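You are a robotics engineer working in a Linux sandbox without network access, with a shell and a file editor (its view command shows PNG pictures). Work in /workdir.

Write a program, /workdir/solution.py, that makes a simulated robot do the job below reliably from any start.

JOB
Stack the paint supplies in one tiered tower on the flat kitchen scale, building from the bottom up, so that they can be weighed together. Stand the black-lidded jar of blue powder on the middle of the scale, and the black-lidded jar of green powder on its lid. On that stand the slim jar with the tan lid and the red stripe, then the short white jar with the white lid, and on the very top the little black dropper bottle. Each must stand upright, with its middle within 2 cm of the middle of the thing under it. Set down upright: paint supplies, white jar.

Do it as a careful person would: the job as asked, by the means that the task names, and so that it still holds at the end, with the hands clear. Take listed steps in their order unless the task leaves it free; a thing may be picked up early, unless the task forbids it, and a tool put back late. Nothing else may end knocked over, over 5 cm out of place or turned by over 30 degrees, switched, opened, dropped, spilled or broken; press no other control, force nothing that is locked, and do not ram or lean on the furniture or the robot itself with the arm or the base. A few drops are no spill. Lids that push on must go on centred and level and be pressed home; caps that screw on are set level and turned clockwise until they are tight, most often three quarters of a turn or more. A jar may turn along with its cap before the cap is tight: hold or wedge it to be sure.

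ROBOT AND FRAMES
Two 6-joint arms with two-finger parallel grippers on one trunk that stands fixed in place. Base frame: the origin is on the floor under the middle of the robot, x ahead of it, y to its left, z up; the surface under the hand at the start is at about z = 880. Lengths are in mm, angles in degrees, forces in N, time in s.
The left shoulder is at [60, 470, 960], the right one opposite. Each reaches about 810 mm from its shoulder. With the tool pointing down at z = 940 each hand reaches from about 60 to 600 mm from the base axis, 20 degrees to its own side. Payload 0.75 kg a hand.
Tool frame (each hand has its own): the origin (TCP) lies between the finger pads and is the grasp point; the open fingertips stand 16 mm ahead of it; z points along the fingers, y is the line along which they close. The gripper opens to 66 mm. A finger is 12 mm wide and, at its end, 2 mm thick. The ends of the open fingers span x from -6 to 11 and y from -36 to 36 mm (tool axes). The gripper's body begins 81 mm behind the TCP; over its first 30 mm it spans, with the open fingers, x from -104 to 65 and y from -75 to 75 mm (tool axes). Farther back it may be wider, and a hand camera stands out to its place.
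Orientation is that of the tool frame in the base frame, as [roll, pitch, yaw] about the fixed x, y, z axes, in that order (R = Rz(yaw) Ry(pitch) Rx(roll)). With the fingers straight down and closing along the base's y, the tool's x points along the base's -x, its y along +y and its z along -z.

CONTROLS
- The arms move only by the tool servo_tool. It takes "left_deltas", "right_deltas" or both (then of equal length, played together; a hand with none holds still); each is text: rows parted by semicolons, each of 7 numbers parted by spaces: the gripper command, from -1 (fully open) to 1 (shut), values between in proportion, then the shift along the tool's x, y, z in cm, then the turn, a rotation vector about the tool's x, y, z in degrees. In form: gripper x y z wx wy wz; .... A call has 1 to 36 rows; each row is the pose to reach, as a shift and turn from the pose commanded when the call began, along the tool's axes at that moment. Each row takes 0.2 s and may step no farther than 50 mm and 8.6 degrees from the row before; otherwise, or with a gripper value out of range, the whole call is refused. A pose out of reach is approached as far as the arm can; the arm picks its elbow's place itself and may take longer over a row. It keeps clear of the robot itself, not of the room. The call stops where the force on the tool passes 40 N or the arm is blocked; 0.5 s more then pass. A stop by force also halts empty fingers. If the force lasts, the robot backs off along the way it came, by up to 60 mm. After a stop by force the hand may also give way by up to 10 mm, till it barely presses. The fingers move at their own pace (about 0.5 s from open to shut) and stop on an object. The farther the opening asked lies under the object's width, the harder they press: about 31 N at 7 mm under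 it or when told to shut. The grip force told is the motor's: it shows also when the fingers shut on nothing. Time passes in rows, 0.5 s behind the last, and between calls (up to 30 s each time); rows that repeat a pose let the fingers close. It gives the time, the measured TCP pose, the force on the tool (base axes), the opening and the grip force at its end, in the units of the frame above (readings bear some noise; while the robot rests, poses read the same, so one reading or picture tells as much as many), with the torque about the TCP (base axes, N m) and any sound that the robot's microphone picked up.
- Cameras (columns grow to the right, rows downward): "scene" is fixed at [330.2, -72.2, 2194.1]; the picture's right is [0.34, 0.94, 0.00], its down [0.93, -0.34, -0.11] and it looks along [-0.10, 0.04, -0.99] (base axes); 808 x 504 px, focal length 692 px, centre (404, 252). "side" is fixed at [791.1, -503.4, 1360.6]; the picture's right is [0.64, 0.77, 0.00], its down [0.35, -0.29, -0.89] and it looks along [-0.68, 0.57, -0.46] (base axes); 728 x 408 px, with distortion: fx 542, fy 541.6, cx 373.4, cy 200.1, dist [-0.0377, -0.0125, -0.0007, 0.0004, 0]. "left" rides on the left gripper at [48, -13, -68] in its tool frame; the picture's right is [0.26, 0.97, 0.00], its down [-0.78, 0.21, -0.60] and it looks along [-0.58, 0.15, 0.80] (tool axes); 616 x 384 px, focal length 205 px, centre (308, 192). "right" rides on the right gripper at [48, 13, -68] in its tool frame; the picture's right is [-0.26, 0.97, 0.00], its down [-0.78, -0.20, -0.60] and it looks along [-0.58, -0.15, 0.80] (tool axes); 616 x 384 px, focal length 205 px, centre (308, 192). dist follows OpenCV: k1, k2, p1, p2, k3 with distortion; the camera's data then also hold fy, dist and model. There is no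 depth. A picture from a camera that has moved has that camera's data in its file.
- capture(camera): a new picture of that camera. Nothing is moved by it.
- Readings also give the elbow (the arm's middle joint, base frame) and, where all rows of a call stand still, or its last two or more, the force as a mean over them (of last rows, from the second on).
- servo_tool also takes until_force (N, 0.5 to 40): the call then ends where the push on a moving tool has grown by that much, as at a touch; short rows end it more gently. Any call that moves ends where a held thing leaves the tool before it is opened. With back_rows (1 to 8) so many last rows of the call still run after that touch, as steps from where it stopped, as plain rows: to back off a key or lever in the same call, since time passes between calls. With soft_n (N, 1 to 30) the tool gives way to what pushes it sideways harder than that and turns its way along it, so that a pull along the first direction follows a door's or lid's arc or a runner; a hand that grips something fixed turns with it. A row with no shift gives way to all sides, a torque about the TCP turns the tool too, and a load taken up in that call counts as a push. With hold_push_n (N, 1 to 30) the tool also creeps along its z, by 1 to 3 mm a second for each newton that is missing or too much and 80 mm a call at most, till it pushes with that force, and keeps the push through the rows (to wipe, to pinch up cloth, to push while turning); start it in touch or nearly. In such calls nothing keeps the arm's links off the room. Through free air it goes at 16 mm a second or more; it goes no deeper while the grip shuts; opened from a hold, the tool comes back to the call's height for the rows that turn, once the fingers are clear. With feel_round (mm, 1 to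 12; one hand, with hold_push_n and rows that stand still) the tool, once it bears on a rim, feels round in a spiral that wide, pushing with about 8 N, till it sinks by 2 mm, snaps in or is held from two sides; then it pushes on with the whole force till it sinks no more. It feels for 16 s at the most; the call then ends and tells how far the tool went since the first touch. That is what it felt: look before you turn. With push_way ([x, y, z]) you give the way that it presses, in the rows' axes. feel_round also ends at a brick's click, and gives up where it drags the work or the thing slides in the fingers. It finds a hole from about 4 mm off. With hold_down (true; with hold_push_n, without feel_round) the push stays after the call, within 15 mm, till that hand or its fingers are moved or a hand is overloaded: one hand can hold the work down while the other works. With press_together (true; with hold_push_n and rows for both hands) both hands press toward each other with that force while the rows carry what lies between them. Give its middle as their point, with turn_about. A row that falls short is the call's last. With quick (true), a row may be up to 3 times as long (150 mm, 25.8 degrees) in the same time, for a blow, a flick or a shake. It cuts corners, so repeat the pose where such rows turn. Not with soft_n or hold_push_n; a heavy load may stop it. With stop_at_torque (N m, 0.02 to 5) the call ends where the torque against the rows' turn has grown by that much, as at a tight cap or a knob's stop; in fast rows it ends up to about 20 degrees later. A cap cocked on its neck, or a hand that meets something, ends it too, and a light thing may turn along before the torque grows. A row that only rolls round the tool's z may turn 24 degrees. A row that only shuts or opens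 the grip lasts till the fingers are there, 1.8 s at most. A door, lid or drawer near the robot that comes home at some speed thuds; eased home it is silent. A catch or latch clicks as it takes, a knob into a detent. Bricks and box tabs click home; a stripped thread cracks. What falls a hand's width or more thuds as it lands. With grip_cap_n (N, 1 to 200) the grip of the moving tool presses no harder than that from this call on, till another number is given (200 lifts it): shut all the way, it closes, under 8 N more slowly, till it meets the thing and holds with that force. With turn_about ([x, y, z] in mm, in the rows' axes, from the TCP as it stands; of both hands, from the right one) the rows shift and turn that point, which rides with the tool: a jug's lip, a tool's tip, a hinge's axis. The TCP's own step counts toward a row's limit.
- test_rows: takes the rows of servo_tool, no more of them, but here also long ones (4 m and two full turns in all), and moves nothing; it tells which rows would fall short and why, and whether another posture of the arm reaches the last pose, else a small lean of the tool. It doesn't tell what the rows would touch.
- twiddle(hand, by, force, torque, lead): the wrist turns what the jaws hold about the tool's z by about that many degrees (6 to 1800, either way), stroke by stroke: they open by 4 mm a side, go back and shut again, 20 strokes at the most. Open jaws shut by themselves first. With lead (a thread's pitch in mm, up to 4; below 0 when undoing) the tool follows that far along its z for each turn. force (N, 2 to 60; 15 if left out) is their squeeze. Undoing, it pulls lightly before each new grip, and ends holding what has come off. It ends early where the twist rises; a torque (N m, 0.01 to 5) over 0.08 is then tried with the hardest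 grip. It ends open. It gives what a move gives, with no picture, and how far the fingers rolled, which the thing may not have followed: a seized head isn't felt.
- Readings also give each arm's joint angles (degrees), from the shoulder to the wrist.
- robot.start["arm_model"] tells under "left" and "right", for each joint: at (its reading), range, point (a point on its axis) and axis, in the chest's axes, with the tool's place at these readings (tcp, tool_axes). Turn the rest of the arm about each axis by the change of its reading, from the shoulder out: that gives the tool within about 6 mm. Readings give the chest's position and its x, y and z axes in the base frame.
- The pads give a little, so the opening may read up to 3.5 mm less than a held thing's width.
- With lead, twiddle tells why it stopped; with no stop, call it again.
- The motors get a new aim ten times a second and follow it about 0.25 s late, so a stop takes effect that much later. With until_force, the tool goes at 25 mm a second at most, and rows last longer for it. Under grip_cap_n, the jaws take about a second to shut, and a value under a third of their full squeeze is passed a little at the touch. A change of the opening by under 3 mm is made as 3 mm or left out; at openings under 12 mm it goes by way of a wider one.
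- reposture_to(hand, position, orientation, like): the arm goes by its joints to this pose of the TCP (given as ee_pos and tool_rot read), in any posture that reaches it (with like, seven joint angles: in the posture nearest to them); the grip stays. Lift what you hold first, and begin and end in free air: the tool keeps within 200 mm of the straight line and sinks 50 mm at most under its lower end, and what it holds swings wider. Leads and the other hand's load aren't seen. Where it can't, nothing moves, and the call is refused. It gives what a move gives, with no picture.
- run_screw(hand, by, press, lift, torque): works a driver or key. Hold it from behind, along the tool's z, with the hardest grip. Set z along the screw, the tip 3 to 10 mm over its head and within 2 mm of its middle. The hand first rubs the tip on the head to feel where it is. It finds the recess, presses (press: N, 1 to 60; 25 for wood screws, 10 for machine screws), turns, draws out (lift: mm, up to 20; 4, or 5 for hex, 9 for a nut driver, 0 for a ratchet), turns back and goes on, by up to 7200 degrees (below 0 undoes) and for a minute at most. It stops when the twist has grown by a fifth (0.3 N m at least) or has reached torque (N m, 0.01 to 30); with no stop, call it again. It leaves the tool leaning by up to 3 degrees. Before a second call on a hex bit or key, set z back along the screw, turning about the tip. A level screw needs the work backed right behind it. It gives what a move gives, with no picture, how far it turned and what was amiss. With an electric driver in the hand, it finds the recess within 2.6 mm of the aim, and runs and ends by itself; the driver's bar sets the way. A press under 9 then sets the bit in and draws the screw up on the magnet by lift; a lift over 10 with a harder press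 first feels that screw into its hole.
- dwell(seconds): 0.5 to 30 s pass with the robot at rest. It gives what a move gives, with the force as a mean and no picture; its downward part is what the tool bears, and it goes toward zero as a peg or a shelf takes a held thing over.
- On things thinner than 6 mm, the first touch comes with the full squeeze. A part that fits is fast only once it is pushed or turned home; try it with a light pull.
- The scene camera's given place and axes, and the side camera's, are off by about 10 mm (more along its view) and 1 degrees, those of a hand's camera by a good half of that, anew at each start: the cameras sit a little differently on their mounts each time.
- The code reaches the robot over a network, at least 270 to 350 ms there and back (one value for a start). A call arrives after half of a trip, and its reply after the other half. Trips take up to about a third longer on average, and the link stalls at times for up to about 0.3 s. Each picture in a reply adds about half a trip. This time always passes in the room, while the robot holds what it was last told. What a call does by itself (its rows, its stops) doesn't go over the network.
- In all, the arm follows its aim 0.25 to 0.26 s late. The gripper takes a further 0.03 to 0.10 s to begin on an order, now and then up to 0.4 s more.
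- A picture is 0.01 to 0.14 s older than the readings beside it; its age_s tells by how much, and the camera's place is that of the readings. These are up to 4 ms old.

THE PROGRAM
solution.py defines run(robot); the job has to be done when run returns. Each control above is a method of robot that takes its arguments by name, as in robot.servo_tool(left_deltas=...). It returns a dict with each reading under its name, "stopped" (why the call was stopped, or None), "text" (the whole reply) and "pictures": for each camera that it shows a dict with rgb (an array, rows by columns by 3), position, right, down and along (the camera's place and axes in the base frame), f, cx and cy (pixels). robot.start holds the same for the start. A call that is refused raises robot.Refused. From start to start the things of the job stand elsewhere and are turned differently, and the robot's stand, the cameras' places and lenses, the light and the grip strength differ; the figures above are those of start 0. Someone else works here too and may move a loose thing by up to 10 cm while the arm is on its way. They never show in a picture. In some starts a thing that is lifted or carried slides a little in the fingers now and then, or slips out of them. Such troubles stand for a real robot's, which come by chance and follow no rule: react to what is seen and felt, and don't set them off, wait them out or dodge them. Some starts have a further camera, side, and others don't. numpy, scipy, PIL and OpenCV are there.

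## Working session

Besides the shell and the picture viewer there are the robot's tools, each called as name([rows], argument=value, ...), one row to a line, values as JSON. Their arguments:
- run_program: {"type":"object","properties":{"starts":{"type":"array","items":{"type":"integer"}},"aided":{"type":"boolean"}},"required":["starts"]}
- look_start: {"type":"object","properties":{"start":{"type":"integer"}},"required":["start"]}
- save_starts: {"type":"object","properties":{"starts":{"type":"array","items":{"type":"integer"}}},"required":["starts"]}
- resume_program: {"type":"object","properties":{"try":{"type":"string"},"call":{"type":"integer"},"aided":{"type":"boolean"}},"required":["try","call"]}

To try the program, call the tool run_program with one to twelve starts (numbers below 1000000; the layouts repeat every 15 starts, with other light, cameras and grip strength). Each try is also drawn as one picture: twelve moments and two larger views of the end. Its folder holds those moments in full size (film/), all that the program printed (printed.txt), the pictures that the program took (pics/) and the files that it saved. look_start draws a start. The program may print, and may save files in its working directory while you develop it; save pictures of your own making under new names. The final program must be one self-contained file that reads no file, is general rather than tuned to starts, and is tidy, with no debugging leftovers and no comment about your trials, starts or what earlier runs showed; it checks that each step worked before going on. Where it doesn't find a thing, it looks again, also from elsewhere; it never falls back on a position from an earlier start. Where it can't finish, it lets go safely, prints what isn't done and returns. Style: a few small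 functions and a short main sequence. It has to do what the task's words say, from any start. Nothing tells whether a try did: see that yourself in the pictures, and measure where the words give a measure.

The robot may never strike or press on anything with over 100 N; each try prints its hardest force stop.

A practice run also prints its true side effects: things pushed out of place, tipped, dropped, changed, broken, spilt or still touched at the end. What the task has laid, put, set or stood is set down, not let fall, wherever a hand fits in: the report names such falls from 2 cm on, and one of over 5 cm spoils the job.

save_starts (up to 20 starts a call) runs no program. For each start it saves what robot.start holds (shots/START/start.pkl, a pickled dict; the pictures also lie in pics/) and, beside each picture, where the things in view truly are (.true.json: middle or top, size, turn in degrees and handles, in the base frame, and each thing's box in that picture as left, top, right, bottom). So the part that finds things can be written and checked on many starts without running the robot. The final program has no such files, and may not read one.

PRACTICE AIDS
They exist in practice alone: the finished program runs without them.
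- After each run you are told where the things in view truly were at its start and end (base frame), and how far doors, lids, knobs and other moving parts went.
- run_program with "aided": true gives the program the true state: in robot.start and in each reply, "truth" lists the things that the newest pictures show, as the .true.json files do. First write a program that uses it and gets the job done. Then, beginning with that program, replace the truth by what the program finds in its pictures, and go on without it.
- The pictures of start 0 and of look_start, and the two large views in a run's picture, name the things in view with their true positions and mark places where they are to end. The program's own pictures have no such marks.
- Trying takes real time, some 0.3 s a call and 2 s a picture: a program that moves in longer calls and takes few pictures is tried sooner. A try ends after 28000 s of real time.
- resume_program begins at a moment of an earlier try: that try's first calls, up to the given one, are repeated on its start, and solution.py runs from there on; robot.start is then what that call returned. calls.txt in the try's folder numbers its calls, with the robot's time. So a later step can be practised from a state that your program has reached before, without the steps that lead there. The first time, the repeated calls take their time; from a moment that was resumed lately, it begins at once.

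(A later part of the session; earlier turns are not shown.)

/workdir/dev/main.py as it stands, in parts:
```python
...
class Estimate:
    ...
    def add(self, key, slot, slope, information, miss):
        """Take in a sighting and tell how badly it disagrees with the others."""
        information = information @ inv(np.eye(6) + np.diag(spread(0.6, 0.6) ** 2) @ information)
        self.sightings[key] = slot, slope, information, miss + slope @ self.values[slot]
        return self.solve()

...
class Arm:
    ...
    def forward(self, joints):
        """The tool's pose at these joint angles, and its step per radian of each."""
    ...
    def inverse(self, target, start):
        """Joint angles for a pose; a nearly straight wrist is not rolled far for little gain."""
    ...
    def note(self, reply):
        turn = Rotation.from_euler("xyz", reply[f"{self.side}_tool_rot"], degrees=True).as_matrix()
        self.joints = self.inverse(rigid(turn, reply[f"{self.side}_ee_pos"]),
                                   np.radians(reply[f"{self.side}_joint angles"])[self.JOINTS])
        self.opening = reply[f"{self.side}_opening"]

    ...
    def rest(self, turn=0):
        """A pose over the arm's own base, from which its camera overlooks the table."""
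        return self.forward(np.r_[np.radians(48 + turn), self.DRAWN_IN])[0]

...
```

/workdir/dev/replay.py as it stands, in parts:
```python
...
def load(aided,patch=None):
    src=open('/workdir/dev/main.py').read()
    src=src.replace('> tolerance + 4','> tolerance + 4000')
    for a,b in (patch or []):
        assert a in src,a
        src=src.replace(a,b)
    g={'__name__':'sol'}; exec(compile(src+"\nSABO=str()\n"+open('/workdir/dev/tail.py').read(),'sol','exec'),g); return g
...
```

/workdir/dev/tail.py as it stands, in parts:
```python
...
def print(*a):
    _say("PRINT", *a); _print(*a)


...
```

View /workdir/dev/m1.png

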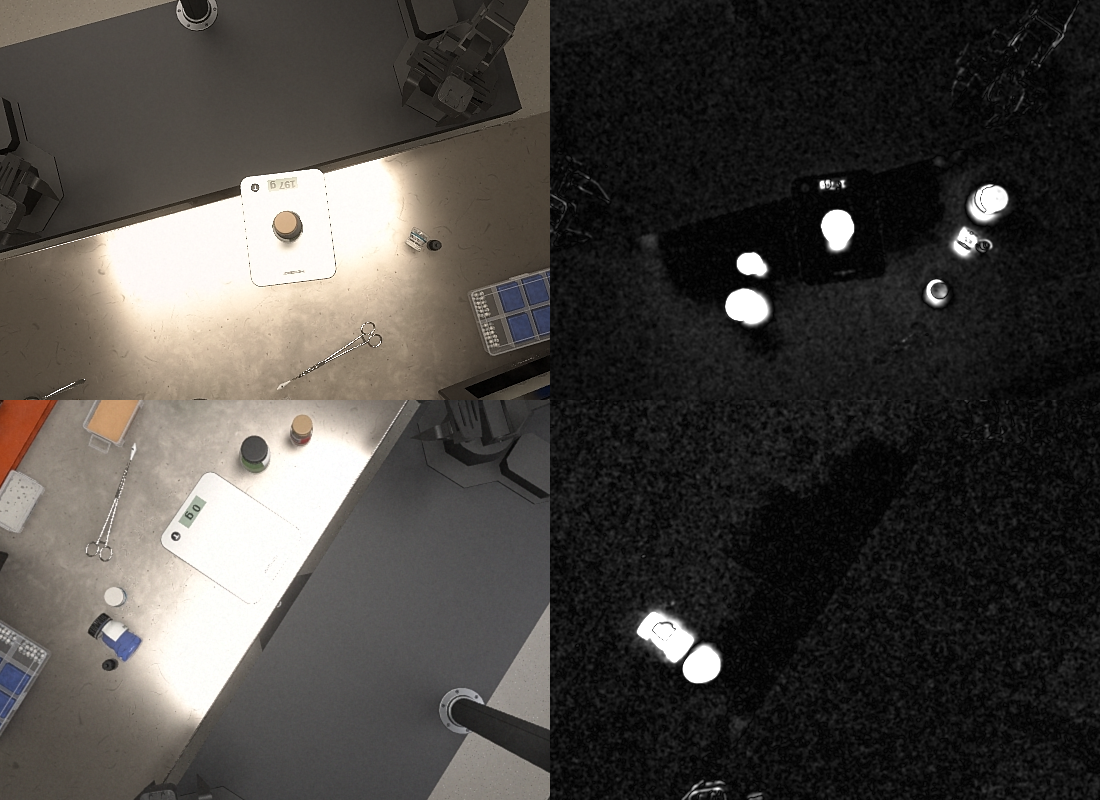

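run_program(starts=[28,29,30,31,32,33], aided=true)

```text
start 28: the program ran to its end; ended at 285 s after 174 calls; force stops 0; side effects: none; picture: runs/018_start28/film.png
truly, at the start (base frame, mm): powder paint jar middle [331.0, 239.0, 923.0], turned 35.0 degrees; kitchen scale middle [341.0, -37.0, 889.0], turned 89.0 degrees; powder paint jar middle [383.0, -187.0, 923.0], turned 9.0 degrees; lid middle [331.0, 239.0, 962.0], turned 35.0 degrees; pigment jar middle [335.0, -270.0, 921.0], turned 171.0 degrees; lid middle [383.0, -187.0, 962.0], turned 9.0 degrees; glitter jar middle [460.0, 170.0, 897.0], turned -90.0 degrees; lid middle [335.0, -270.0, 962.0], turned 171.0 degrees; scent dropper middle [400.0, 280.0, 902.0], turned -90.0 degrees; lid middle [460.0, 170.0, 913.0], turned -90.0 degrees; dropper cap middle [400.0, 280.0, 928.0], turned -90.0 degrees; kitchen scale tare button middle [428.0, 16.0, 899.0], slid to -0.0 (shut 0.0, open 2.0); gas valve knob middle [611.0, -232.0, 1076.0], turned to 90.0 degrees (shut 0.0, open 180.0); locking forceps middle [544.0, 42.0, 886.0], turned -76.0 degrees; igniter button middle [612.0, -269.0, 1096.0], slid to -0.0 (shut 0.0, open 5.0); forceps ring handle middle [556.0, 63.0, 885.0], turned to 0.0 degrees (shut 0.0, open 24.0)
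truly, at the end (base frame, mm): powder paint jar middle [342.0, -35.0, 941.0], turned 15.0 degrees; kitchen scale middle [341.0, -37.0, 889.0], turned 89.0 degrees; powder paint jar middle [343.0, -34.0, 1030.0], turned 23.0 degrees; lid middle [342.0, -35.0, 980.0], turned 15.0 degrees; pigment jar middle [342.0, -37.0, 1118.0], turned -167.0 degrees; lid middle [343.0, -34.0, 1069.0], turned 23.0 degrees; glitter jar middle [342.0, -37.0, 1180.0], turned -114.0 degrees; lid middle [342.0, -37.0, 1159.0], turned -167.0 degrees; scent dropper middle [341.0, -34.0, 1223.0], turned -122.0 degrees; lid middle [342.0, -37.0, 1196.0], turned -114.0 degrees; dropper cap middle [341.0, -34.0, 1249.0], turned -122.0 degrees; bead string middle [535.0, 335.0, 896.0], turned -89.0 degrees; bead string middle [536.0, 344.0, 896.0], turned -89.0 degrees; skirt collar pack middle [535.0, 396.0, 897.0], turned -89.0 degrees; bead string middle [535.0, 331.0, 888.0], turned -89.0 degrees; bead string middle [537.0, 349.0, 888.0], turned -89.0 degrees
truly, parts that move: kitchen scale tare button slides from 0 (shut) to 2 (open) mm: -0 at the start, -0 to -0 on the way, -0 at the end; gas valve knob turns from 0 (shut) to 180 (open) degrees: 90 at the start, 90 to 90 on the way, 90 at the end; igniter button slides from 0 (shut) to 5 (open) mm: -0 at the start, -0 to -0 on the way, -0 at the end; forceps ring handle turns from 0 (shut) to 24 (open) degrees: 0 at the start, 0 to 0 on the way, 0 at the end; powder box latch turns from 0 (shut) to 115 (open) degrees: 115 at the start, 115 to 115 on the way, 115 at the end
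The tower is complete.

start 29: the program ran to its end; ended at 290 s after 179 calls; force stops 0; side effects: none; picture: runs/018_start29/film.png
truly, at the start (base frame, mm): powder paint jar middle [242.0, 108.0, 923.0], turned -145.0 degrees; kitchen scale middle [403.0, -61.0, 889.0], turned 178.0 degrees; powder paint jar middle [416.0, -238.0, 923.0], turned 53.0 degrees; lid middle [242.0, 108.0, 962.0], turned -145.0 degrees; pigment jar middle [262.0, -183.0, 921.0], turned 45.0 degrees; lid middle [416.0, -238.0, 962.0], turned 53.0 degrees; glitter jar middle [460.0, 120.0, 897.0], turned -90.0 degrees; lid middle [262.0, -183.0, 962.0], turned 45.0 degrees; scent dropper middle [400.0, 230.0, 902.0], turned -90.0 degrees; lid middle [460.0, 120.0, 913.0], turned -90.0 degrees; kitchen scale tare button middle [351.0, 27.0, 899.0], slid to -0.0 (shut 0.0, open 2.0); dropper cap middle [400.0, 230.0, 928.0], turned -90.0 degrees; gas valve knob middle [610.0, -282.0, 1076.0], turned to 90.0 degrees (shut 0.0, open 180.0); igniter button middle [612.0, -319.0, 1096.0], slid to -0.0 (shut 0.0, open 5.0); gas torch middle [619.0, -312.0, 1109.0], turned -75.0 degrees; locking forceps middle [544.0, -8.0, 886.0], turned -76.0 degrees
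truly, at the end (base frame, mm): powder paint jar middle [408.0, -62.0, 941.0], turned -138.0 degrees; kitchen scale middle [403.0, -61.0, 889.0], turned 178.0 degrees; powder paint jar middle [409.0, -60.0, 1030.0], turned 69.0 degrees; lid middle [408.0, -62.0, 980.0], turned -138.0 degrees; pigment jar middle [406.0, -61.0, 1118.0], turned 40.0 degrees; lid middle [409.0, -60.0, 1069.0], turned 69.0 degrees; glitter jar middle [405.0, -61.0, 1180.0], turned -106.0 degrees; lid middle [406.0, -61.0, 1159.0], turned 40.0 degrees; scent dropper middle [408.0, -60.0, 1223.0], turned -112.0 degrees; lid middle [405.0, -61.0, 1196.0], turned -106.0 degrees; dropper cap middle [408.0, -60.0, 1249.0], turned -112.0 degrees; skirt collar pack middle [535.0, 346.0, 897.0], turned -89.0 degrees; kitchen scale tare button middle [351.0, 27.0, 899.0], slid to -0.0 (shut 0.0, open 2.0); skirt collar pack middle [534.0, 396.0, 897.0], turned -89.0 degrees; bead string middle [536.0, 294.0, 896.0], turned -89.0 degrees; bead string middle [535.0, 285.0, 896.0], turned -89.0 degrees
truly, parts that move: kitchen scale tare button slides from 0 (shut) to 2 (open) mm: -0 at the start, -0 to -0 on the way, -0 at the end; gas valve knob turns from 0 (shut) to 180 (open) degrees: 90 at the start, 90 to 90 on the way, 90 at the end; igniter button slides from 0 (shut) to 5 (open) mm: -0 at the start, -0 to -0 on the way, -0 at the end; forceps ring handle turns from 0 (shut) to 24 (open) degrees: 0 at the start, 0 to 0 on the way, 0 at the end; powder box latch turns from 0 (shut) to 115 (open) degrees: 115 at the start, 115 to 115 on the way, 115 at the end; microwave door turns from 0 (shut) to 100 (open) degrees: 0 at the start, 0 to 0 on the way, 0 at the end
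The tower is complete.

start 30: the program ran to its end; ended at 292 s after 185 calls; force stops 0; side effects: none; picture: runs/018_start30/film.png
truly, at the start (base frame, mm): powder paint jar middle [292.0, 265.0, 923.0], turned 95.0 degrees; kitchen scale middle [343.0, -24.0, 889.0], turned -105.0 degrees; powder paint jar middle [397.0, -263.0, 923.0], turned -108.0 degrees; lid middle [292.0, 265.0, 962.0], turned 95.0 degrees; pigment jar middle [271.0, -280.0, 921.0], turned 112.0 degrees; lid middle [397.0, -263.0, 962.0], turned -108.0 degrees; glitter jar middle [460.0, 120.0, 897.0], turned -90.0 degrees; lid middle [271.0, -280.0, 962.0], turned 112.0 degrees; scent dropper middle [400.0, 230.0, 902.0], turned -90.0 degrees; lid middle [460.0, 120.0, 913.0], turned -90.0 degrees; kitchen scale tare button middle [246.0, -55.0, 899.0], slid to -0.0 (shut 0.0, open 2.0); dropper cap middle [400.0, 230.0, 928.0], turned -90.0 degrees; locking forceps middle [544.0, -8.0, 886.0], turned -76.0 degrees; forceps ring handle middle [556.0, 13.0, 885.0], turned to 0.0 degrees (shut 0.0, open 24.0); gas valve knob middle [610.0, -282.0, 1076.0], turned to 90.0 degrees (shut 0.0, open 180.0); jig middle [582.0, -114.0, 889.0], turned -76.0 degrees
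truly, at the end (base frame, mm): powder paint jar middle [345.0, -23.0, 941.0], turned 76.0 degrees; kitchen scale middle [343.0, -24.0, 889.0], turned -105.0 degrees; powder paint jar middle [344.0, -24.0, 1030.0], turned -83.0 degrees; lid middle [345.0, -23.0, 980.0], turned 76.0 degrees; pigment jar middle [344.0, -26.0, 1118.0], turned 129.0 degrees; lid middle [344.0, -24.0, 1069.0], turned -83.0 degrees; glitter jar middle [345.0, -27.0, 1180.0], turned -109.0 degrees; lid middle [344.0, -26.0, 1159.0], turned 129.0 degrees; scent dropper middle [342.0, -25.0, 1223.0], turned -122.0 degrees; lid middle [345.0, -27.0, 1196.0], turned -109.0 degrees; kitchen scale tare button middle [246.0, -55.0, 899.0], slid to -0.0 (shut 0.0, open 2.0); dropper cap middle [342.0, -26.0, 1249.0], turned -122.0 degrees; skirt collar pack middle [535.0, 346.0, 897.0], turned -89.0 degrees; bead string middle [536.0, 294.0, 896.0], turned -89.0 degrees; bead string middle [535.0, 285.0, 896.0], turned -89.0 degrees; skirt collar pack middle [534.0, 396.0, 897.0], turned -89.0 degrees
truly, parts that move: kitchen scale tare button slides from 0 (shut) to 2 (open) mm: -0 at the start, -0 to -0 on the way, -0 at the end; forceps ring handle turns from 0 (shut) to 24 (open) degrees: 0 at the start, 0 to 0 on the way, 0 at the end; gas valve knob turns from 0 (shut) to 180 (open) degrees: 90 at the start, 90 to 90 on the way, 90 at the end; powder box latch turns from 0 (shut) to 115 (open) degrees: 115 at the start, 115 to 115 on the way, 115 at the end; igniter button slides from 0 (shut) to 5 (open) mm: -0 at the start, -0 to -0 on the way, -0 at the end
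The tower is complete.

start 31: the program ran to its end; ended at 294 s after 172 calls; force stops 0; side effects: none; picture: runs/018_start31/film.png
truly, at the start (base frame, mm): powder paint jar middle [256.0, 303.0, 923.0], turned -121.0 degrees; kitchen scale middle [406.0, 15.0, 889.0], turned -1.0 degrees; powder paint jar middle [322.0, -145.0, 923.0], turned 9.0 degrees; lid middle [256.0, 303.0, 962.0], turned -121.0 degrees; pigment jar middle [249.0, -165.0, 921.0], turned -153.0 degrees; lid middle [322.0, -145.0, 962.0], turned 9.0 degrees; glitter jar middle [460.0, 220.0, 897.0], turned -90.0 degrees; lid middle [249.0, -165.0, 962.0], turned -153.0 degrees; scent dropper middle [400.0, 330.0, 902.0], turned -90.0 degrees; lid middle [460.0, 220.0, 913.0], turned -90.0 degrees; dropper cap middle [400.0, 330.0, 928.0], turned -90.0 degrees; kitchen scale tare button middle [459.0, -72.0, 899.0], slid to -0.0 (shut 0.0, open 2.0); gas valve knob middle [611.0, -182.0, 1076.0], turned to 90.0 degrees (shut 0.0, open 180.0); igniter button middle [612.0, -219.0, 1096.0], slid to -0.0 (shut 0.0, open 5.0); gas torch middle [619.0, -212.0, 1109.0], turned -75.0 degrees; locking forceps middle [544.0, 92.0, 886.0], turned -76.0 degrees
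truly, at the end (base frame, mm): powder paint jar middle [405.0, 11.0, 941.0], turned -132.0 degrees; kitchen scale middle [406.0, 15.0, 889.0], turned -1.0 degrees; powder paint jar middle [408.0, 11.0, 1030.0], turned 28.0 degrees; lid middle [405.0, 11.0, 980.0], turned -132.0 degrees; pigment jar middle [407.0, 10.0, 1118.0], turned -157.0 degrees; lid middle [408.0, 11.0, 1069.0], turned 28.0 degrees; glitter jar middle [407.0, 10.0, 1180.0], turned -110.0 degrees; lid middle [407.0, 10.0, 1159.0], turned -157.0 degrees; scent dropper middle [400.0, 330.0, 902.0], turned -90.0 degrees; lid middle [407.0, 10.0, 1196.0], turned -110.0 degrees; dropper cap middle [400.0, 330.0, 928.0], turned -90.0 degrees; teaspoon middle [485.0, -470.0, 887.0], turned -82.0 degrees; bead string middle [535.0, 385.0, 896.0], turned -89.0 degrees; bead string middle [536.0, 394.0, 896.0], turned -89.0 degrees; bead string middle [535.0, 381.0, 888.0], turned -89.0 degrees; bead string middle [537.0, 399.0, 888.0], turned -89.0 degrees
truly, parts that move: kitchen scale tare button slides from 0 (shut) to 2 (open) mm: -0 at the start, -0 to -0 on the way, -0 at the end; gas valve knob turns from 0 (shut) to 180 (open) degrees: 90 at the start, 90 to 90 on the way, 90 at the end; igniter button slides from 0 (shut) to 5 (open) mm: -0 at the start, -0 to -0 on the way, -0 at the end; forceps ring handle turns from 0 (shut) to 24 (open) degrees: 0 at the start, 0 to 0 on the way, 0 at the end; powder box latch turns from 0 (shut) to 115 (open) degrees: 115 at the start, 115 to 115 on the way, 115 at the end
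no hand can get the white jar to its place
no hand can get the white jar to its place
Not stacked: white jar, dropper bottle

start 32: the program ran to its end; ended at 283 s after 177 calls; force stops 0; side effects: none; picture: runs/018_start32/film.png
truly, at the start (base frame, mm): powder paint jar middle [363.0, 250.0, 923.0], turned -50.0 degrees; kitchen scale middle [380.0, 50.0, 889.0], turned -90.0 degrees; powder paint jar middle [415.0, -91.0, 923.0], turned -87.0 degrees; lid middle [363.0, 250.0, 962.0], turned -50.0 degrees; pigment jar middle [391.0, -204.0, 921.0], turned 88.0 degrees; lid middle [415.0, -91.0, 962.0], turned -88.0 degrees; glitter jar middle [460.0, 220.0, 897.0], turned -90.0 degrees; lid middle [391.0, -204.0, 962.0], turned 88.0 degrees; scent dropper middle [400.0, 330.0, 902.0], turned -90.0 degrees; lid middle [460.0, 220.0, 913.0], turned -90.0 degrees; kitchen scale tare button middle [294.0, -5.0, 899.0], slid to -0.0 (shut 0.0, open 2.0); dropper cap middle [400.0, 330.0, 928.0], turned -90.0 degrees; gas valve knob middle [611.0, -182.0, 1076.0], turned to 90.0 degrees (shut 0.0, open 180.0); igniter button middle [612.0, -219.0, 1096.0], slid to -0.0 (shut 0.0, open 5.0); gas torch middle [619.0, -212.0, 1109.0], turned -75.0 degrees; locking forceps middle [544.0, 92.0, 886.0], turned -76.0 degrees
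truly, at the end (base frame, mm): powder paint jar middle [381.0, 49.0, 941.0], turned -67.0 degrees; kitchen scale middle [380.0, 50.0, 889.0], turned -90.0 degrees; powder paint jar middle [383.0, 50.0, 1030.0], turned -76.0 degrees; lid middle [381.0, 49.0, 980.0], turned -67.0 degrees; pigment jar middle [381.0, 50.0, 1118.0], turned 106.0 degrees; lid middle [383.0, 50.0, 1069.0], turned -76.0 degrees; glitter jar middle [381.0, 52.0, 1180.0], turned -112.0 degrees; lid middle [381.0, 50.0, 1159.0], turned 106.0 degrees; scent dropper middle [380.0, 56.0, 1223.0], turned -125.0 degrees; lid middle [381.0, 53.0, 1196.0], turned -112.0 degrees; dropper cap middle [380.0, 56.0, 1249.0], turned -125.0 degrees; kitchen scale tare button middle [294.0, -5.0, 899.0], slid to -0.0 (shut 0.0, open 2.0); teaspoon middle [485.0, -470.0, 887.0], turned -82.0 degrees; bead string middle [535.0, 385.0, 896.0], turned -89.0 degrees; bead string middle [536.0, 394.0, 896.0], turned -89.0 degrees; bead string middle [535.0, 381.0, 888.0], turned -89.0 degrees
truly, parts that move: kitchen scale tare button slides from 0 (shut) to 2 (open) mm: -0 at the start, -0 to -0 on the way, -0 at the end; gas valve knob turns from 0 (shut) to 180 (open) degrees: 90 at the start, 90 to 90 on the way, 90 at the end; igniter button slides from 0 (shut) to 5 (open) mm: -0 at the start, -0 to -0 on the way, -0 at the end; forceps ring handle turns from 0 (shut) to 24 (open) degrees: 0 at the start, 0 to 0 on the way, 0 at the end; powder box latch turns from 0 (shut) to 115 (open) degrees: 115 at the start, 115 to 115 on the way, 115 at the end
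The tower is complete.

start 33: the program ran to its end; ended at 368 s after 235 calls; force stops 0; side effects: none; picture: runs/018_start33/film.png
truly, at the start (base frame, mm): powder paint jar middle [306.0, 321.0, 923.0], turned 59.0 degrees; kitchen scale middle [380.0, 50.0, 889.0], turned -90.0 degrees; powder paint jar middle [379.0, -96.0, 923.0], turned -94.0 degrees; lid middle [306.0, 321.0, 962.0], turned 59.0 degrees; pigment jar middle [259.0, -109.0, 921.0], turned -100.0 degrees; lid middle [379.0, -96.0, 962.0], turned -94.0 degrees; glitter jar middle [460.0, 220.0, 897.0], turned -90.0 degrees; lid middle [259.0, -109.0, 962.0], turned -100.0 degrees; scent dropper middle [400.0, 330.0, 902.0], turned -90.0 degrees; lid middle [460.0, 220.0, 913.0], turned -90.0 degrees; dropper cap middle [400.0, 330.0, 928.0], turned -90.0 degrees; teaspoon middle [485.0, -470.0, 887.0], turned -82.0 degrees; kitchen scale tare button middle [294.0, -5.0, 899.0], slid to -0.0 (shut 0.0, open 2.0); jig middle [532.0, -450.0, 887.0], turned -85.0 degrees; jig middle [539.0, -517.0, 887.0], turned -81.0 degrees; jig middle [563.0, -448.0, 887.0], turned -89.0 degrees
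truly, at the end (base frame, mm): powder paint jar middle [383.0, 50.0, 941.0], turned 38.0 degrees; kitchen scale middle [380.0, 50.0, 889.0], turned -90.0 degrees; powder paint jar middle [381.0, 49.0, 1030.0], turned -89.0 degrees; lid middle [383.0, 50.0, 980.0], turned 38.0 degrees; pigment jar middle [382.0, 46.0, 1118.0], turned -104.0 degrees; lid middle [381.0, 49.0, 1069.0], turned -89.0 degrees; glitter jar middle [383.0, 48.0, 1180.0], turned -111.0 degrees; lid middle [382.0, 46.0, 1159.0], turned -104.0 degrees; scent dropper middle [380.0, 52.0, 1223.0], turned -119.0 degrees; lid middle [383.0, 48.0, 1196.0], turned -111.0 degrees; dropper cap middle [380.0, 52.0, 1249.0], turned -119.0 degrees; kitchen scale tare button middle [294.0, -5.0, 899.0], slid to -0.0 (shut 0.0, open 2.0); teaspoon middle [485.0, -470.0, 887.0], turned -82.0 degrees; bead string middle [535.0, 385.0, 896.0], turned -89.0 degrees; bead string middle [536.0, 394.0, 896.0], turned -89.0 degrees; bead string middle [535.0, 381.0, 888.0], turned -89.0 degrees
truly, parts that move: kitchen scale tare button slides from 0 (shut) to 2 (open) mm: -0 at the start, -0 to -0 on the way, -0 at the end; forceps ring handle turns from 0 (shut) to 24 (open) degrees: 0 at the start, 0 to 0 on the way, 0 at the end; powder box latch turns from 0 (shut) to 115 (open) degrees: 115 at the start, 115 to 115 on the way, 115 at the end; gas valve knob turns from 0 (shut) to 180 (open) degrees: 90 at the start, 90 to 90 on the way, 90 at the end; igniter button slides from 0 (shut) to 5 (open) mm: -0 at the start, -0 to -0 on the way, -0 at the end
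the left hand did not get to its place
The tower is complete.
```

```bash
cd /workdir; grep -n "PLAN\|PRINT\|FIND" runs/018_start31/trace.txt | cut -c1-220; n=$(grep -n "PLAN white" runs/018_start31/trace.txt | head -1 | cut -d: -f1); tail -n +$n runs/018_start31/trace.txt | grep "white\|PRINT\|slim" | cut -c1-170 | tail -32
```

```text
1:[5] FIND blue powder jar err [-4.8  1.7 -0. ] tilt 0 7 [(1.34, 0, '', [261, 299, 880]), (0.3, 0, '', [329, -145, 880]), (0.01, 0, '', [589, 424, 880])]
2:[5] FIND green powder jar err [-2.3  5.6 -0. ] tilt 0 7 [(1.3, 0, '', [321, -139, 880]), (-0.96, 0, '', [579, 510, 880]), (-1.0, 0, '', [703, 356, 880])]
3:[5] FIND kitchen scale err [1.1 4.9 0. ] tilt 0 12 [(0.8, 1, '', [401, 15, 880]), (0.19, 1, '', [429, 37, 880]), (-0.15, 0, '', [291, -255, 880])]
4:[5] FIND slim jar err [-1.6  1.8 -0. ] tilt 0 8 [(1.12, 0, '', [247, -160, 880]), (-1.0, 0, '', [624, 614, 880]), (-1.0, 0, '', [578, 425, 880])]
5:[5] FIND white jar err [-4.1  2.4  0. ] tilt 0 8 [(1.5, 0, '', [456, 223, 880]), (-0.34, 0, '', [468, -74, 898]), (-1.0, 0, '', [579, 498, 880])]
6:[5] FIND dropper bottle err [-4.8  1.5 -0. ] tilt 0 8 [(0.85, 0, '', [395, 333, 880]), (-0.0, 0, '', [653, 616, 880]), (-0.11, 0, '', [674, 366, 880])]
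7:[5] PLAN blue powder jar left cost 4.3 height 44 tilt 50 q [ 40.3 -36.  158.2   1.4  17.9  -1.8] spot [406.8  16.4 897.9]   offs []
62:[39] PLAN green powder jar right cost 9.5 height 79 tilt 55 q [ 55.   -3.3 121.3 -16.3  28.7  25.6] spot [405.3  14.4 986.9]   offs [3.9]
131:[78] PLAN slim jar right cost 5.4 height 46 tilt 45 q [ 58.4 -12.6 143.7   3.4   4.2  -3.4] spot [ 406.9   11.3 1075.4]   offs [5.3 2.9]
206:[118] PLAN white jar left cost 10.2 height 26 tilt 40 q [ 31.9   9.4 125.7   0.3  -5.2  -0.5] spot [ 404.8    8.7 1161.8]   offs [5.6 2.8 2.1]
273:[156] FIND white jar err [ 184.3  541.9 -265.9] tilt 0 35 [(0.38, 1, 'L', [580, 553, 900]), (0.3, 0, 'L', [640, 648, 900]), (0.25, 0, 'L', [653, 648, 899])]
274:[156] PRINT no hand can get the white jar to its place
294:[165] PRINT no hand can get the white jar to its place
299:[171] PRINT Not stacked: white jar, dropper bottle
[127]   sight left white j ok s=0.68 chi=1.2 d=107 miss [ 0.9  0.4 -0.1] err [-0.9  0.8  0.3] tilt 0
[131]   hold white j open=32.0 s=0.62 foot [458.6 219.9 880.3] in [19.9  0.1 15.8] lean [-0.3  0.1] err [-0.4  1.9  0.3] tilt 0
[133]   hold white j open=30.5 s=0.47 foot [456.3 219.1 983.6] in [22.8 -0.1 17.4] lean [-0.2  0.7] err [0.3 1.1 1.6] tilt 1
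[135]   hold white j open=30.5 s=0.49 foot [ 426.9  142.2 1202.1] in [23.  -0.2 17.3] lean [0.4 0.2] err [-0.1  2.2  2.1] tilt 1
[135]   sight left slim ja ok s=0.79 chi=0.5 d=249 miss [ 3.4  3.1 -0.2] err [-2.1 -0.7 -1.2] tilt 0
[137]   hold white j open=30.2 s=0.49 foot [ 404.7   10.2 1180.8] in [24.3 -0.  16.3] lean [ 0.7 -2.5] err [-2.3  1.2 -0.2] tilt 2
[138]   hold white j open=30.2 s=0.51 foot [ 404.9   10.2 1181.1] in [24.2  0.2 16.1] lean [ 0.2 -2.5] err [-2.1  1.2  0.1] tilt 2
[138]   sight left slim ja ok s=0.65 chi=0.8 d=166 miss [ 1.1  0.  -1.9] err [-2.  -0.5 -1.2] tilt 0
[140]   hold white j open=30.2 s=0.52 foot [ 405.     7.9 1165.4] in [24.1  0.3 16. ] lean [-0.1  0.1] err [-2.  -1.1  0.4] tilt 1
[142]   hold white j open=30.2 s=0.50 foot [ 406.8   11.2 1166.3] in [24.   0.4 16.1] lean [-0.1  0.1] err [-1.2 -0.8  0.3] tilt 1
[144]   hold white j open=30.2 s=0.52 foot [ 403.9   10.1 1170.3] in [24.1  0.4 16. ] lean [-0.   0.2] err [-1.1 -0.9  0.3] tilt 1
[146]   hold white j open=30.2 s=0.47 foot [ 405.6    8.6 1167.1] in [24.1  0.3 16.2] lean [ 0.1 -0.1] err [-1.4 -0.4  0.1] tilt 1
[149]   hold white j open=30.2 s=0.52 foot [ 405.3    9.4 1163. ] in [24.   0.4 16. ] lean [-0.4  0.3] err [-1.7 -0.6  0. ] tilt 1
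[152]   sight left slim ja ok s=0.57 chi=12.3 d=217 miss [-0.7  0.1 -4.2] err [-1.9 -0.3 -1.2] tilt 0
[152]   sight left white j ok s=0.56 chi=4.5 d=175 miss [-1.2  1.3  1. ] err [-1.6 -1.5 -1.1] tilt 0
[156]   sight left slim ja ok s=0.51 chi=4.4 d=483 miss [ 2.1  1.7 -3.5] err [-1.8  0.4 -1.2] tilt 0
[156]   sight right slim ja ok s=0.40 chi=1.7 d=495 miss [ 0.1 -0.5 -3. ] err [-2.   0.5 -1.1] tilt 0
[156]   sight scene white j ok s=0.32 chi=-1.0 d=1036 miss [ 1.8 -1.7  0.2] err [-1.5 -1.2 -1.1] tilt 0
[156]   sight left white j ok s=0.30 chi=-1.0 d=480 miss [-0.4  1.3 -1.9] err [-1.5 -1.2 -1.1] tilt 0
[156]   sight right white j NEG s=0.27 chi=-1.0 d=494 miss [ 0.6 -0.1 -0.1] err [-1.5 -1.2 -1.1] tilt 0
[156]   sight scene slim ja ok s=0.31 chi=-1.0 d=1120 miss [ 1.9 -5.4  0.6] err [-1.8  0.5 -1.1] tilt 0
[156]   sight left slim ja ok s=0.51 chi=7.2 d=484 miss [ 1.9  2.2 -2.6] err [-1.8  0.5 -1.1] tilt 0
[156]   sight right slim ja ok s=0.41 chi=1.6 d=495 miss [ 0.1 -0.4 -2.9] err [-1.8  0.5 -1.1] tilt 0
[156] FIND white jar err [ 184.3  541.9 -265.9] tilt 0 35 [(0.38, 1, 'L', [580, 553, 900]), (0.3, 0, 'L', [640, 648, 900]), (0.25, 0, 'L', [653, 648, 899])]
[156] PRINT no hand can get the white jar to its place
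[165]   sight scene slim ja ok s=0.31 chi=-1.0 d=1121 miss [ 2.  -5.3  0.6] err [-2.4  0.3 -1.1] tilt 0
[165]   sight left slim ja ok s=0.52 chi=2.5 d=484 miss [ 1.4  1.9 -1.9] err [-2.2  0.6 -1. ] tilt 0
[165]   sight right slim ja ok s=0.35 chi=1.1 d=495 miss [-0.2 -0.4 -4.5] err [-2.4  0.6 -1. ] tilt 0
[165]   sight scene white j ok s=0.58 chi=1.6 d=1443 miss [-1.2  1.3  0.6] err [ 184.7  540.5 -266.1] tilt 0
[165]   sight left white j ok s=0.35 chi=0.2 d=550 miss [ 0.4 -1.8 -0.7] err [ 184.6  540.7 -266.4] tilt 0
[165] PRINT no hand can get the white jar to its place
[171] PRINT Not stacked: white jar, dropper bottle
```

```bash
cd /workdir; grep -n "PLAN\|PRINT" runs/018_start33/trace.txt | cut -c1-220; n=$(grep -n "PRINT the left" runs/018_start33/trace.txt | head -1 | cut -d: -f1); sed -n "$((n-22)),$((n+4))p" runs/018_start33/trace.txt | cut -c1-170
```

```text
7:[5] PLAN blue powder jar left cost 4.8 height 44 tilt 50 q [ 31.  -26.8 153.4   1.7  13.2  -2. ] spot [378.2  50.5 897.9]   offs []
52:[32] PRINT the left hand did not get to its place
95:[57] PLAN blue powder jar left cost 4.9 height 44 tilt 50 q [ 31.5 -25.8 152.6   2.1  13.   -2.5] spot [380.6  50.9 897.8]   offs []
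161:[90] PLAN green powder jar right cost 8.8 height 79 tilt 50 q [ 49.6   7.7 109.7   0.8  22.7  -1. ] spot [382.4  50.5 986.6]   offs [1.9]
221:[126] PLAN slim jar right cost 6.2 height 46 tilt 40 q [ 61.1  -3.1 136.5   1.4  -2.9  -1.5] spot [ 381.6   48.6 1075.3]   offs [2.2 1.5]
289:[161] PLAN white jar left cost 9.8 height 26 tilt 45 q [ 31.4   9.3 122.7   7.1   2.8  -7.7] spot [ 382.2   44.8 1161.6]   offs [2.4 1.3 4.5]
344:[196] PLAN dropper bottle left cost 7.7 height 26 tilt 40 q [ 22.1  -6.5 147.1  -1.3 -10.9   1.1] spot [ 382.6   48.2 1198.7]   offs [2.5 1.3 3.9 2.8]
406:[234] PRINT The tower is complete.
[16]   grip 1 54.5
[17]   hold blue po open=54.5 s=0.68 foot [305.  321.7 879.9] in [30.3  0.1 33.7] lean [-0.1  0. ] err [-1.   0.7 -0.1] tilt 0
[18]   glide [  0.   0. 110.] left [0.2 0.1 4.3] [-0.3 -0.2  0.2] q [ 2.7 39.2 -3.8] F [4.4, -2.4, -9.4]
[19]   hold blue po open=54.5 s=0.59 foot [305.5 321.7 986.2] in [30.1  0.2 33.8] lean [-0.4 -0.4] err [-0.5  1.7  0.2] tilt 0
[20]   swing left [-1.7 -1.  -1.1] [ 0.3 -0.3 -0. ] q [ 38.2  -6.6 108.2   3.2  37.3  -3.2]
[21]   hold blue po open=54.5 s=0.52 foot [ 408.   187.5 1006.7] in [30.1  0.1 33.8] lean [0.2 0.3] err [-1.   0.5 -0.3] tilt 1
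[21]   sight left green p ok s=0.73 chi=0.9 d=372 miss [ 6.2  1.6 -2.8] err [-2.3  3.9 -0.1] tilt 0
[21]   sight left kitchen ok s=0.56 chi=6.2 d=266 miss [-4.5 -1.   1.8] err [-1.6  0.4 -0.2] tilt 0
[21]   sight left white j ok s=0.75 chi=0.6 d=234 miss [-0.7 -2.8  2.6] err [-1.3  0.9  0.1] tilt 0
[22]   glide [  91.6 -105.8  -87.3] left [ 1.4  0.4 -1.2] [0.1 0.2 0.3] q [ 3.4 25.  -3.9] F [-8.1, 11.5, -0.8]
[23]   hold blue po open=54.5 s=0.52 foot [377.7  49.7 920.9] in [30.1  0.  33.8] lean [-0.   0.1] err [-1.3 -0.3 -0.1] tilt 1
[24]   hold blue po open=54.5 s=0.52 foot [377.7  49.7 921. ] in [30.2  0.  33.8] lean [-0.   0.1] err [-1.3 -0.3 -0. ] tilt 0
[24]   sight left green p ok s=0.57 chi=0.4 d=238 miss [ 0.2 -1.7  0.9] err [-2.4  3.4 -0.1] tilt 0
[24]   sight left slim ja ok s=0.63 chi=0.9 d=244 miss [ 1.1  1.9 -0.7] err [-1.4  2.6  0.2] tilt 0
[25]   glide [  0.1   1.9 -17.5] left [2.6 0.5 1.4] [-0.  -0.2  0.1] q [ 3.2 22.4 -3.4] F [1.1, -1.8, 5.7]
[26]   hold blue po open=54.5 s=0.53 foot [377.8  52.  902.4] in [30.2  0.1 33.8] lean [ 0.  -0.4] err [-2.2  0.   0.4] tilt 1
[27]   glide [1.7 0.1 1.5] left [-0.2 -0.  -1. ] [-0.   0.2 -0.1] q [ 3.  22.4 -3. ] F [-8.4, 9.3, -0.4]
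[28]   hold blue po open=54.5 s=0.53 foot [379.9  49.1 905.5] in [30.3  0.  33.7] lean [-0.2  0.2] err [-2.1 -0.9  0.5] tilt 1
[29]   glide [-1.3 -0.  -1.7] left [2.7 0.9 3. ] [ 0.4 -0.3  0.1] q [ 4.3 22.3 -4.3] F [5.7, -7.7, -2.2]
[30]   hold blue po open=54.5 s=0.51 foot [376.5  53.  900.3] in [30.3  0.  33.7] lean [ 0.7 -0.6] err [-2.5 -0.   1.3] tilt 2
[31]   glide [2.9 0.2 3.6] left [-2.5  0.8 -4.1] [ 0.2  0.5 -0.1] q [ 3.2 22.5 -3.1] F [0.1, 1.2, -5.5]
[32]   hold blue po open=54.5 s=0.53 foot [381.3  45.8 909.8] in [30.2 -0.  33.8] lean [-0.6  0.8] err [-1.7 -1.2 -0.2] tilt 1
[32] PRINT the left hand did not get to its place
[33]   glide [-10.9   0.   80.2] left [1.6 0.  7. ] [ 0.2 -0.6  0.1] q [ 2.7 35.2 -2.6] F [0.4, -2.1, -10.1]
[34]   swing left [ 0.4 -1.1  0.9] [-0.3 -0.1  0. ] q [ 54.3 -56.6 141.4   3.2  54.4  -3.9]
[35]   hold blue po open=54.5 s=0.47 foot [ 178.1  296.5 1004.5] in [30.2  0.  33.7] lean [ 0.2 -0.3] err [-0.9 -0.5  1.5] tilt 1
[35]   sight left slim ja NEG s=0.29 chi=-1.0 d=523 miss [-1.  -2.7 -0.3] err [-1.4  2.6  0.2] tilt 0
```

```bash
cd /workdir; export OMP_NUM_THREADS=1 OPENBLAS_NUM_THREADS=1
cat > dev/fric2.py <<'E'
"""per start and arm: aim - joints after each servo call, against the modelled lead"""
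import sys,pickle,numpy as np
sys.path.insert(0,'dev')
g={'__name__':'sol'}; exec(open('dev/main.py').read(),g)
from scipy.spatial.transform import Rotation as Ro
np.set_printoptions(precision=2,suppress=True,linewidth=200)
out={}
for run in sys.argv[1:]:
    L=pickle.load(open(run+'/log.pkl','rb'))
    class R: start=L[0][2]
    for side in('left','right'):
        a=g['Arm'](R,side,g['Estimate']()); rows=[]
        for n,kw,r in L[1:]:
            if isinstance(r,str): continue
            if n=='reposture_to' and kw['hand']==side:
                a.note(r); a.aim=a.inverse(a.rest(),a.joints); continue
            if n=='servo_tool' and side+'_deltas' in kw:
                rs=np.array([[float(x) for x in row.split()] for row in kw[side+'_deltas'].split(';')]); P=a.forward(a.aim)[0]; aim=a.aim
                for row in rs: aim=a.inverse(P@g['rigid'](Ro.from_rotvec(row[4:],degrees=True).as_matrix(),row[1:4]*10),aim); aim=a.inverse(P@g['rigid'](Ro.from_rotvec(row[4:],degrees=True).as_matrix(),row[1:4]*10),aim)
                j0=a.joints; daim=aim-a.aim; a.note(r); a.aim=aim if not r['stopped'] else a.joints
                rows.append(np.r_[np.degrees(a.joints-j0),np.degrees(a.aim-a.joints),-a.forward(a.joints)[1][5,1],np.degrees(daim),a.opening,a.forward(a.joints)[0][2,3]])
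        rows=np.array(rows); out[run,side]=rows
        # half-width: from consecutive calls in which the joint moved in opposite senses, both small moves
        res=[]
        for j in range(6):
            v=[];
            for p,q in zip(rows,rows[1:]):
                if p[j]*q[j]<0 and min(abs(p[j]),abs(q[j]))>.12 and abs(q[:6]).max()<6:
                    model=np.degrees(a.FRICTION[j])+(j==1)*.0014*q[12]
                    v.append((q[6+j]-p[6+j])*np.sign(q[j])/2/model)
            res.append('%4.2f±%4.2f(%2d)'%(np.median(v),np.median(abs(v-np.median(v))),len(v)) if v else ' '*13)
        print(run[5:],side[0],*res)
pickle.dump(out,open('/tmp/fric.pkl','wb'))
E
python dev/fric2.py runs/018_* runs/016_* runs/017_*
```

```text
018_start28 l 0.10±0.64( 6) 1.25±0.00( 1) 0.93±0.30( 5) -0.82±0.84( 8) 0.21±0.86( 3) -0.57±0.90( 5)
018_start28 r -0.98±0.00( 1) 1.03±0.00( 1) 1.07±0.27( 4) -0.72±0.18( 5) 1.09±0.40( 4) -1.26±0.57( 4)
018_start29 l 0.51±0.82( 5) 0.36±0.00( 1) 0.50±0.00( 1) -1.39±0.79( 8) 0.00±0.41( 5) -0.76±1.11( 8)
018_start29 r 1.06±0.00( 1)               0.97±0.06( 6) -1.88±1.22( 7) 0.67±0.57( 9) -0.51±1.83(12)
018_start30 l 1.08±0.00( 1) 1.04±0.18( 4) 0.90±0.08( 7) -1.36±1.78(11) 0.23±0.25( 7) -0.37±1.18(12)
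018_start30 r -0.43±0.92( 5) 1.28±0.00( 1) 1.07±0.40( 6) -1.03±1.62(10) 1.32±0.14( 5) -1.51±3.25( 7)
018_start31 l 0.18±1.24( 4) 0.46±0.51( 2) 0.65±0.25( 7) -4.00±5.16( 5) 0.41±0.29( 8) -1.35±1.45( 5)
018_start31 r 0.05±0.16( 4) 1.02±0.02( 3) 0.77±0.16( 5) -0.47±0.62(14) 0.54±0.46(10) -2.17±2.46( 6)
018_start32 l 0.34±0.12( 4) 1.07±0.03( 4) 0.77±0.13( 8) 0.50±1.41( 9) 0.26±0.40( 9) 0.24±2.88( 6)
018_start32 r 0.24±0.18( 2) 1.15±0.00( 1) 1.05±0.27( 6) -1.15±0.60( 7) 0.26±0.37( 7) -0.83±1.04( 5)
018_start33 l 0.37±0.61( 7) 1.05±0.09( 3) 0.73±0.20(21) -1.65±2.12(20) 0.98±0.27( 8) -1.59±1.81(18)
018_start33 r -0.10±0.14( 3) 1.07±0.00( 1) 0.93±0.10( 8) -0.96±1.40( 9) 0.56±0.31( 6) -0.64±0.93( 8)
016_start4 l 1.24±0.02( 2) 0.96±0.00( 1) 0.95±0.15(10) -0.77±1.95(13) 0.70±0.63(13) -1.39±1.25(13)
016_start4 r -0.63±1.22(11) 1.17±0.00( 1) 1.15±0.24( 4) -2.41±1.32(22) 0.65±0.48( 7) -2.40±1.30(20)
016_start5 l 0.74±0.76( 8) 0.89±0.18( 3) 0.58±0.23(19) -0.80±1.56(38) 0.54±0.35(18) -0.62±1.12(37)
016_start5 r 0.95±0.05( 3) 0.91±0.07( 3) 0.91±0.09(11) -1.40±1.23(14) 0.30±0.40(14) -1.24±1.50(15)
016_start6 l -0.37±0.98( 5) 0.97±0.01( 5) 0.54±0.25(13) -1.10±1.33(25) 0.16±0.22(14) -0.59±1.32(21)
016_start6 r 0.29±0.00( 1) 1.06±0.08( 2) 1.07±0.24( 5) -0.43±1.80( 9) 1.00±0.20( 5) -1.85±2.88( 6)
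017_start10 l 0.41±0.51( 4) 1.17±0.00( 1) 0.71±0.21(16) -1.08±0.47(21) 0.37±0.42(17) -1.44±0.59(19)
017_start10 r -1.21±0.00( 1) -0.09±0.00( 1) 0.63±0.20( 8) 0.04±0.37( 8) 0.49±0.15( 8) -0.44±0.17( 6)
017_start11 l 0.05±1.05( 9) 0.82±0.34( 3) 0.74±0.16(16) -2.07±2.42(25) 0.39±0.35(15) -3.80±2.81(23)
017_start11 r -1.32±1.39( 4) 1.15±0.00( 1) 0.74±0.13( 7) -0.62±0.24( 9) 0.48±0.38( 9) -0.13±0.46( 8)
017_start12 l 0.75±0.33( 5) 1.04±0.06( 2) 1.26±0.05( 3) -1.24±1.40(13) 0.38±0.31( 4) -1.22±1.84(13)
017_start12 r 0.99±0.31( 7) 1.16±0.00( 2) 0.76±0.13(19) -0.08±0.41(15) 0.61±0.31(16) -0.26±1.33(13)
017_start13 l 1.12±0.33( 4) 1.51±0.12( 2) 0.81±0.07(14) -0.20±0.64(17) 0.89±0.26(11) -0.58±1.05(17)
017_start13 r 0.43±0.01( 3) 1.20±0.11( 2) 0.80±0.05( 5) -0.31±0.49(13) 0.62±0.59( 6) -0.78±1.14(11)
017_start8 l 0.82±0.68( 8) 1.08±0.07( 6) 0.84±0.08(12) -1.61±1.21(23) 0.26±0.21(11) -1.73±1.02(21)
017_start8 r -3.71±0.12( 3)               0.80±0.23( 7) -1.62±0.43( 3) 0.66±0.10( 5) -0.64±1.73( 6)
```

```bash
cd /workdir; cat > dev/evsum.py <<'E'
"""summed survey evidence per thing from traces"""
import sys,re,collections,numpy as np
S=collections.defaultdict(list)
for run in sys.argv[1:]:
    try: T=open(run+'/trace.txt').read().split('\n')
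    except: continue
    by=collections.defaultdict(dict); scene=set()
    for l in T:
        m=re.match(r'\[(\d+)\]\s+sight (\w+) (.{7}) (\w+) s=([\d.]+) chi=(\S+) d=(\d+).*err \[(.*?)\]',l)
        if m:
            i,cam,name,ok,s,chi,d,err=m.groups(); err=np.array(err.split(),float)
            if cam=='scene': scene.add(i)
            if np.linalg.norm(err)<9: by[i,name].setdefault(cam,(float(s),int(d)))
    for (i,name),v in by.items():
        if i in scene and 'scene' in v: S[name,v['scene'][1]<1250].append((round(sum(s-.3 for s,d in v.values()),2),run[5:],i,[s for s,d in v.values()]))
for k,v in sorted(S.items()): print(k,len(v),np.percentile([x[0] for x in v],[5,50]).round(2),sorted(v)[:2])
E
python dev/evsum.py runs/018_* runs/016_* runs/017_*
```

```text
('blue po', False) 11 [0.61 1.01] [(0.54, '017_start10', '71', [0.46, 0.68]), (0.68, '016_start4', '128', [0.59, 0.69])]
('blue po', True) 15 [0.67 0.89] [(0.64, '016_start6', '208', [0.56, 0.68]), (0.68, '016_start6', '118', [0.6, 0.68])]
('dropper', False) 25 [0.6  0.84] [(0.49, '017_start10', '36', [0.86, 0.23]), (0.6, '018_start31', '39', [0.48, 0.72])]
('dropper', True) 49 [0.44 0.96] [(0.39, '018_start33', '126', [0.4, 0.59]), (0.42, '018_start33', '196', [0.42, 0.6])]
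('green p', False) 13 [0.6  0.82] [(0.52, '017_start10', '103', [0.53, 0.59]), (0.66, '018_start29', '36', [0.65, 0.61])]
('green p', True) 60 [0.57 0.85] [(0.46, '016_start6', '81', [0.57, 0.49]), (0.52, '018_start32', '103', [0.4, 0.53, 0.49])]
('kitchen', False) 32 [0.59 0.84] [(0.49, '018_start31', '39', [0.32, 0.62, 0.45]), (0.58, '018_start31', '78', [0.32, 0.59, 0.57])]
('kitchen', True) 46 [0.74 0.92] [(0.66, '016_start5', '87', [0.54, 0.47, 0.55]), (0.73, '018_start30', '150', [0.42, 0.68, 0.53])]
('slim ja', False) 15 [0.74 0.82] [(0.73, '018_start31', '39', [0.67, 0.66]), (0.74, '016_start4', '128', [0.69, 0.65])]
('slim ja', True) 39 [0.5  0.76] [(0.28, '018_start31', '165', [0.31, 0.52, 0.35]), (0.32, '018_start31', '156', [0.51, 0.4, 0.31])]
('white j', False) 23 [0.44 0.61] [(0.44, '018_start29', '110', [0.44, 0.6]), (0.44, '018_start29', '70', [0.45, 0.59])]
('white j', True) 55 [0.14 0.5 ] [(-0.01, '018_start31', '156', [0.32, 0.3, 0.27]), (0.13, '018_start30', '150', [0.37, 0.36, 0.3])]
```

```bash
cd /workdir; python - <<'E'
import pickle,numpy as np
np.set_printoptions(precision=2,suppress=True,linewidth=200)
o=pickle.load(open('/tmp/fric.pkl','rb'))
r=o['runs/018_start33','left']
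for i,x in enumerate(r[:22]): print(i,'move',x[[0,1,2,4]],'aim-q',x[[6,7,8,10]],'daim',x[[13,14,15,17]],'lever %.0f open %.0f z %.0f'%(x[12],x[19],x[20]))
E
```

```text
0 move [-16.46   7.52  10.78 -24.39] aim-q [-0.33  0.29  0.14 -0.42] daim [-16.53   8.39  10.82 -24.45] lever 240 open 66 z 1055
1 move [ -0.88   6.59   7.78 -13.97] aim-q [-0.12  0.28 -0.01 -0.47] daim [ -0.67   6.59   7.62 -14.01] lever 260 open 66 z 1000
2 move [ -0.39   6.25   3.76 -10.29] aim-q [-0.26  0.29  0.08 -0.49] daim [ -0.54   6.25   3.86 -10.31] lever 274 open 66 z 967
3 move [-0.04  4.88  2.23 -7.12] aim-q [-0.78  0.26  0.12 -0.62] daim [-0.55  4.85  2.27 -7.25] lever 281 open 66 z 944
4 move [-0.65  4.14  1.58 -5.97] aim-q [-0.28  0.49  0.08 -0.7 ] daim [-0.15  4.37  1.54 -6.05] lever 286 open 66 z 927
5 move [ 0.23  0.33 -0.15 -0.28] aim-q [ 0.07  0.65 -0.92 -0.56] daim [ 0.58  0.49 -1.15 -0.15] lever 288 open 66 z 927
6 move [ 0.    0.09 -0.08  0.01] aim-q [-0.04 -0.04 -0.34 -0.27] daim [-0.1 -0.6  0.5  0.3] lever 288 open 54 z 927
7 move [  0.22 -10.61 -16.01  26.82] aim-q [-0.26 -0.96 -1.3   0.59] daim [ -0.   -11.52 -16.98  27.68] lever 289 open 54 z 1033
8 move [  7.85  31.61 -29.59  -1.83] aim-q [ 0.24 -0.24 -0.76 -0.29] daim [  8.35  32.33 -29.05  -2.71] lever 450 open 54 z 1055
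9 move [ 13.74  18.91  -6.68 -12.34] aim-q [ 0.32 -0.12 -0.94 -0.37] daim [ 13.82  19.03  -6.86 -12.42] lever 528 open 54 z 969
10 move [-0.04  1.5   1.57 -2.59] aim-q [-0.02 -0.15 -0.15 -0.32] daim [-0.38  1.48  2.37 -2.54] lever 527 open 54 z 950
11 move [-0.02  0.13 -0.53 -0.01] aim-q [-0.07 -0.19 -0.89 -0.46] daim [-0.06  0.08 -1.27 -0.14] lever 530 open 54 z 953
12 move [-0.11  0.01  0.61 -0.08] aim-q [ 0.06 -1.41 -0.25  0.24] daim [ 0.02 -1.21  1.24  0.61] lever 527 open 54 z 949
13 move [ 0.16  0.04 -1.14  0.17] aim-q [ 0.14 -2.07 -0.43 -1.  ] daim [ 0.25 -0.63 -1.32 -1.06] lever 532 open 54 z 956
14 move [ 0.04 -6.58 -6.07 12.75] aim-q [ 0.   -2.39 -0.99  0.3 ] daim [-0.1  -6.89 -6.63 14.05] lever 522 open 54 z 1031
15 move [  2.34 -63.95  45.44  19.17] aim-q [ 0.16 -0.74 -0.03 -0.06] daim [  2.51 -62.31  46.4   18.81] lever 212 open 54 z 1051
16 move [-22.82  26.06   9.02 -35.76] aim-q [-0.26  0.19 -0.29 -0.91] daim [-23.24  26.98   8.76 -36.61] lever 291 open 54 z 950
17 move [-0.72  3.02  2.41 -5.69] aim-q [ 0.29  0.07 -0.04 -0.23] daim [-0.17  2.9   2.65 -5.01] lever 292 open 54 z 931
18 move [-0.    0.41  0.28 -0.68] aim-q [ 0.4   0.1  -0.02 -0.28] daim [ 0.11  0.44  0.3  -0.73] lever 292 open 54 z 929
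19 move [ 0.    0.17  0.51 -0.95] aim-q [ 0.4   0.38 -0.23 -0.07] daim [ 0.01  0.45  0.29 -0.74] lever 292 open 54 z 927
20 move [-0.09  0.16 -0.02 -0.34] aim-q [ 0.5   0.68  0.08 -0.48] daim [ 0.01  0.46  0.29 -0.75] lever 292 open 54 z 927
21 move [-0.03  0.16  0.05  0.  ] aim-q [ 0.53 -0.09 -0.47 -0.18] daim [-0.01 -0.61 -0.5   0.3 ] lever 292 open 66 z 926
```

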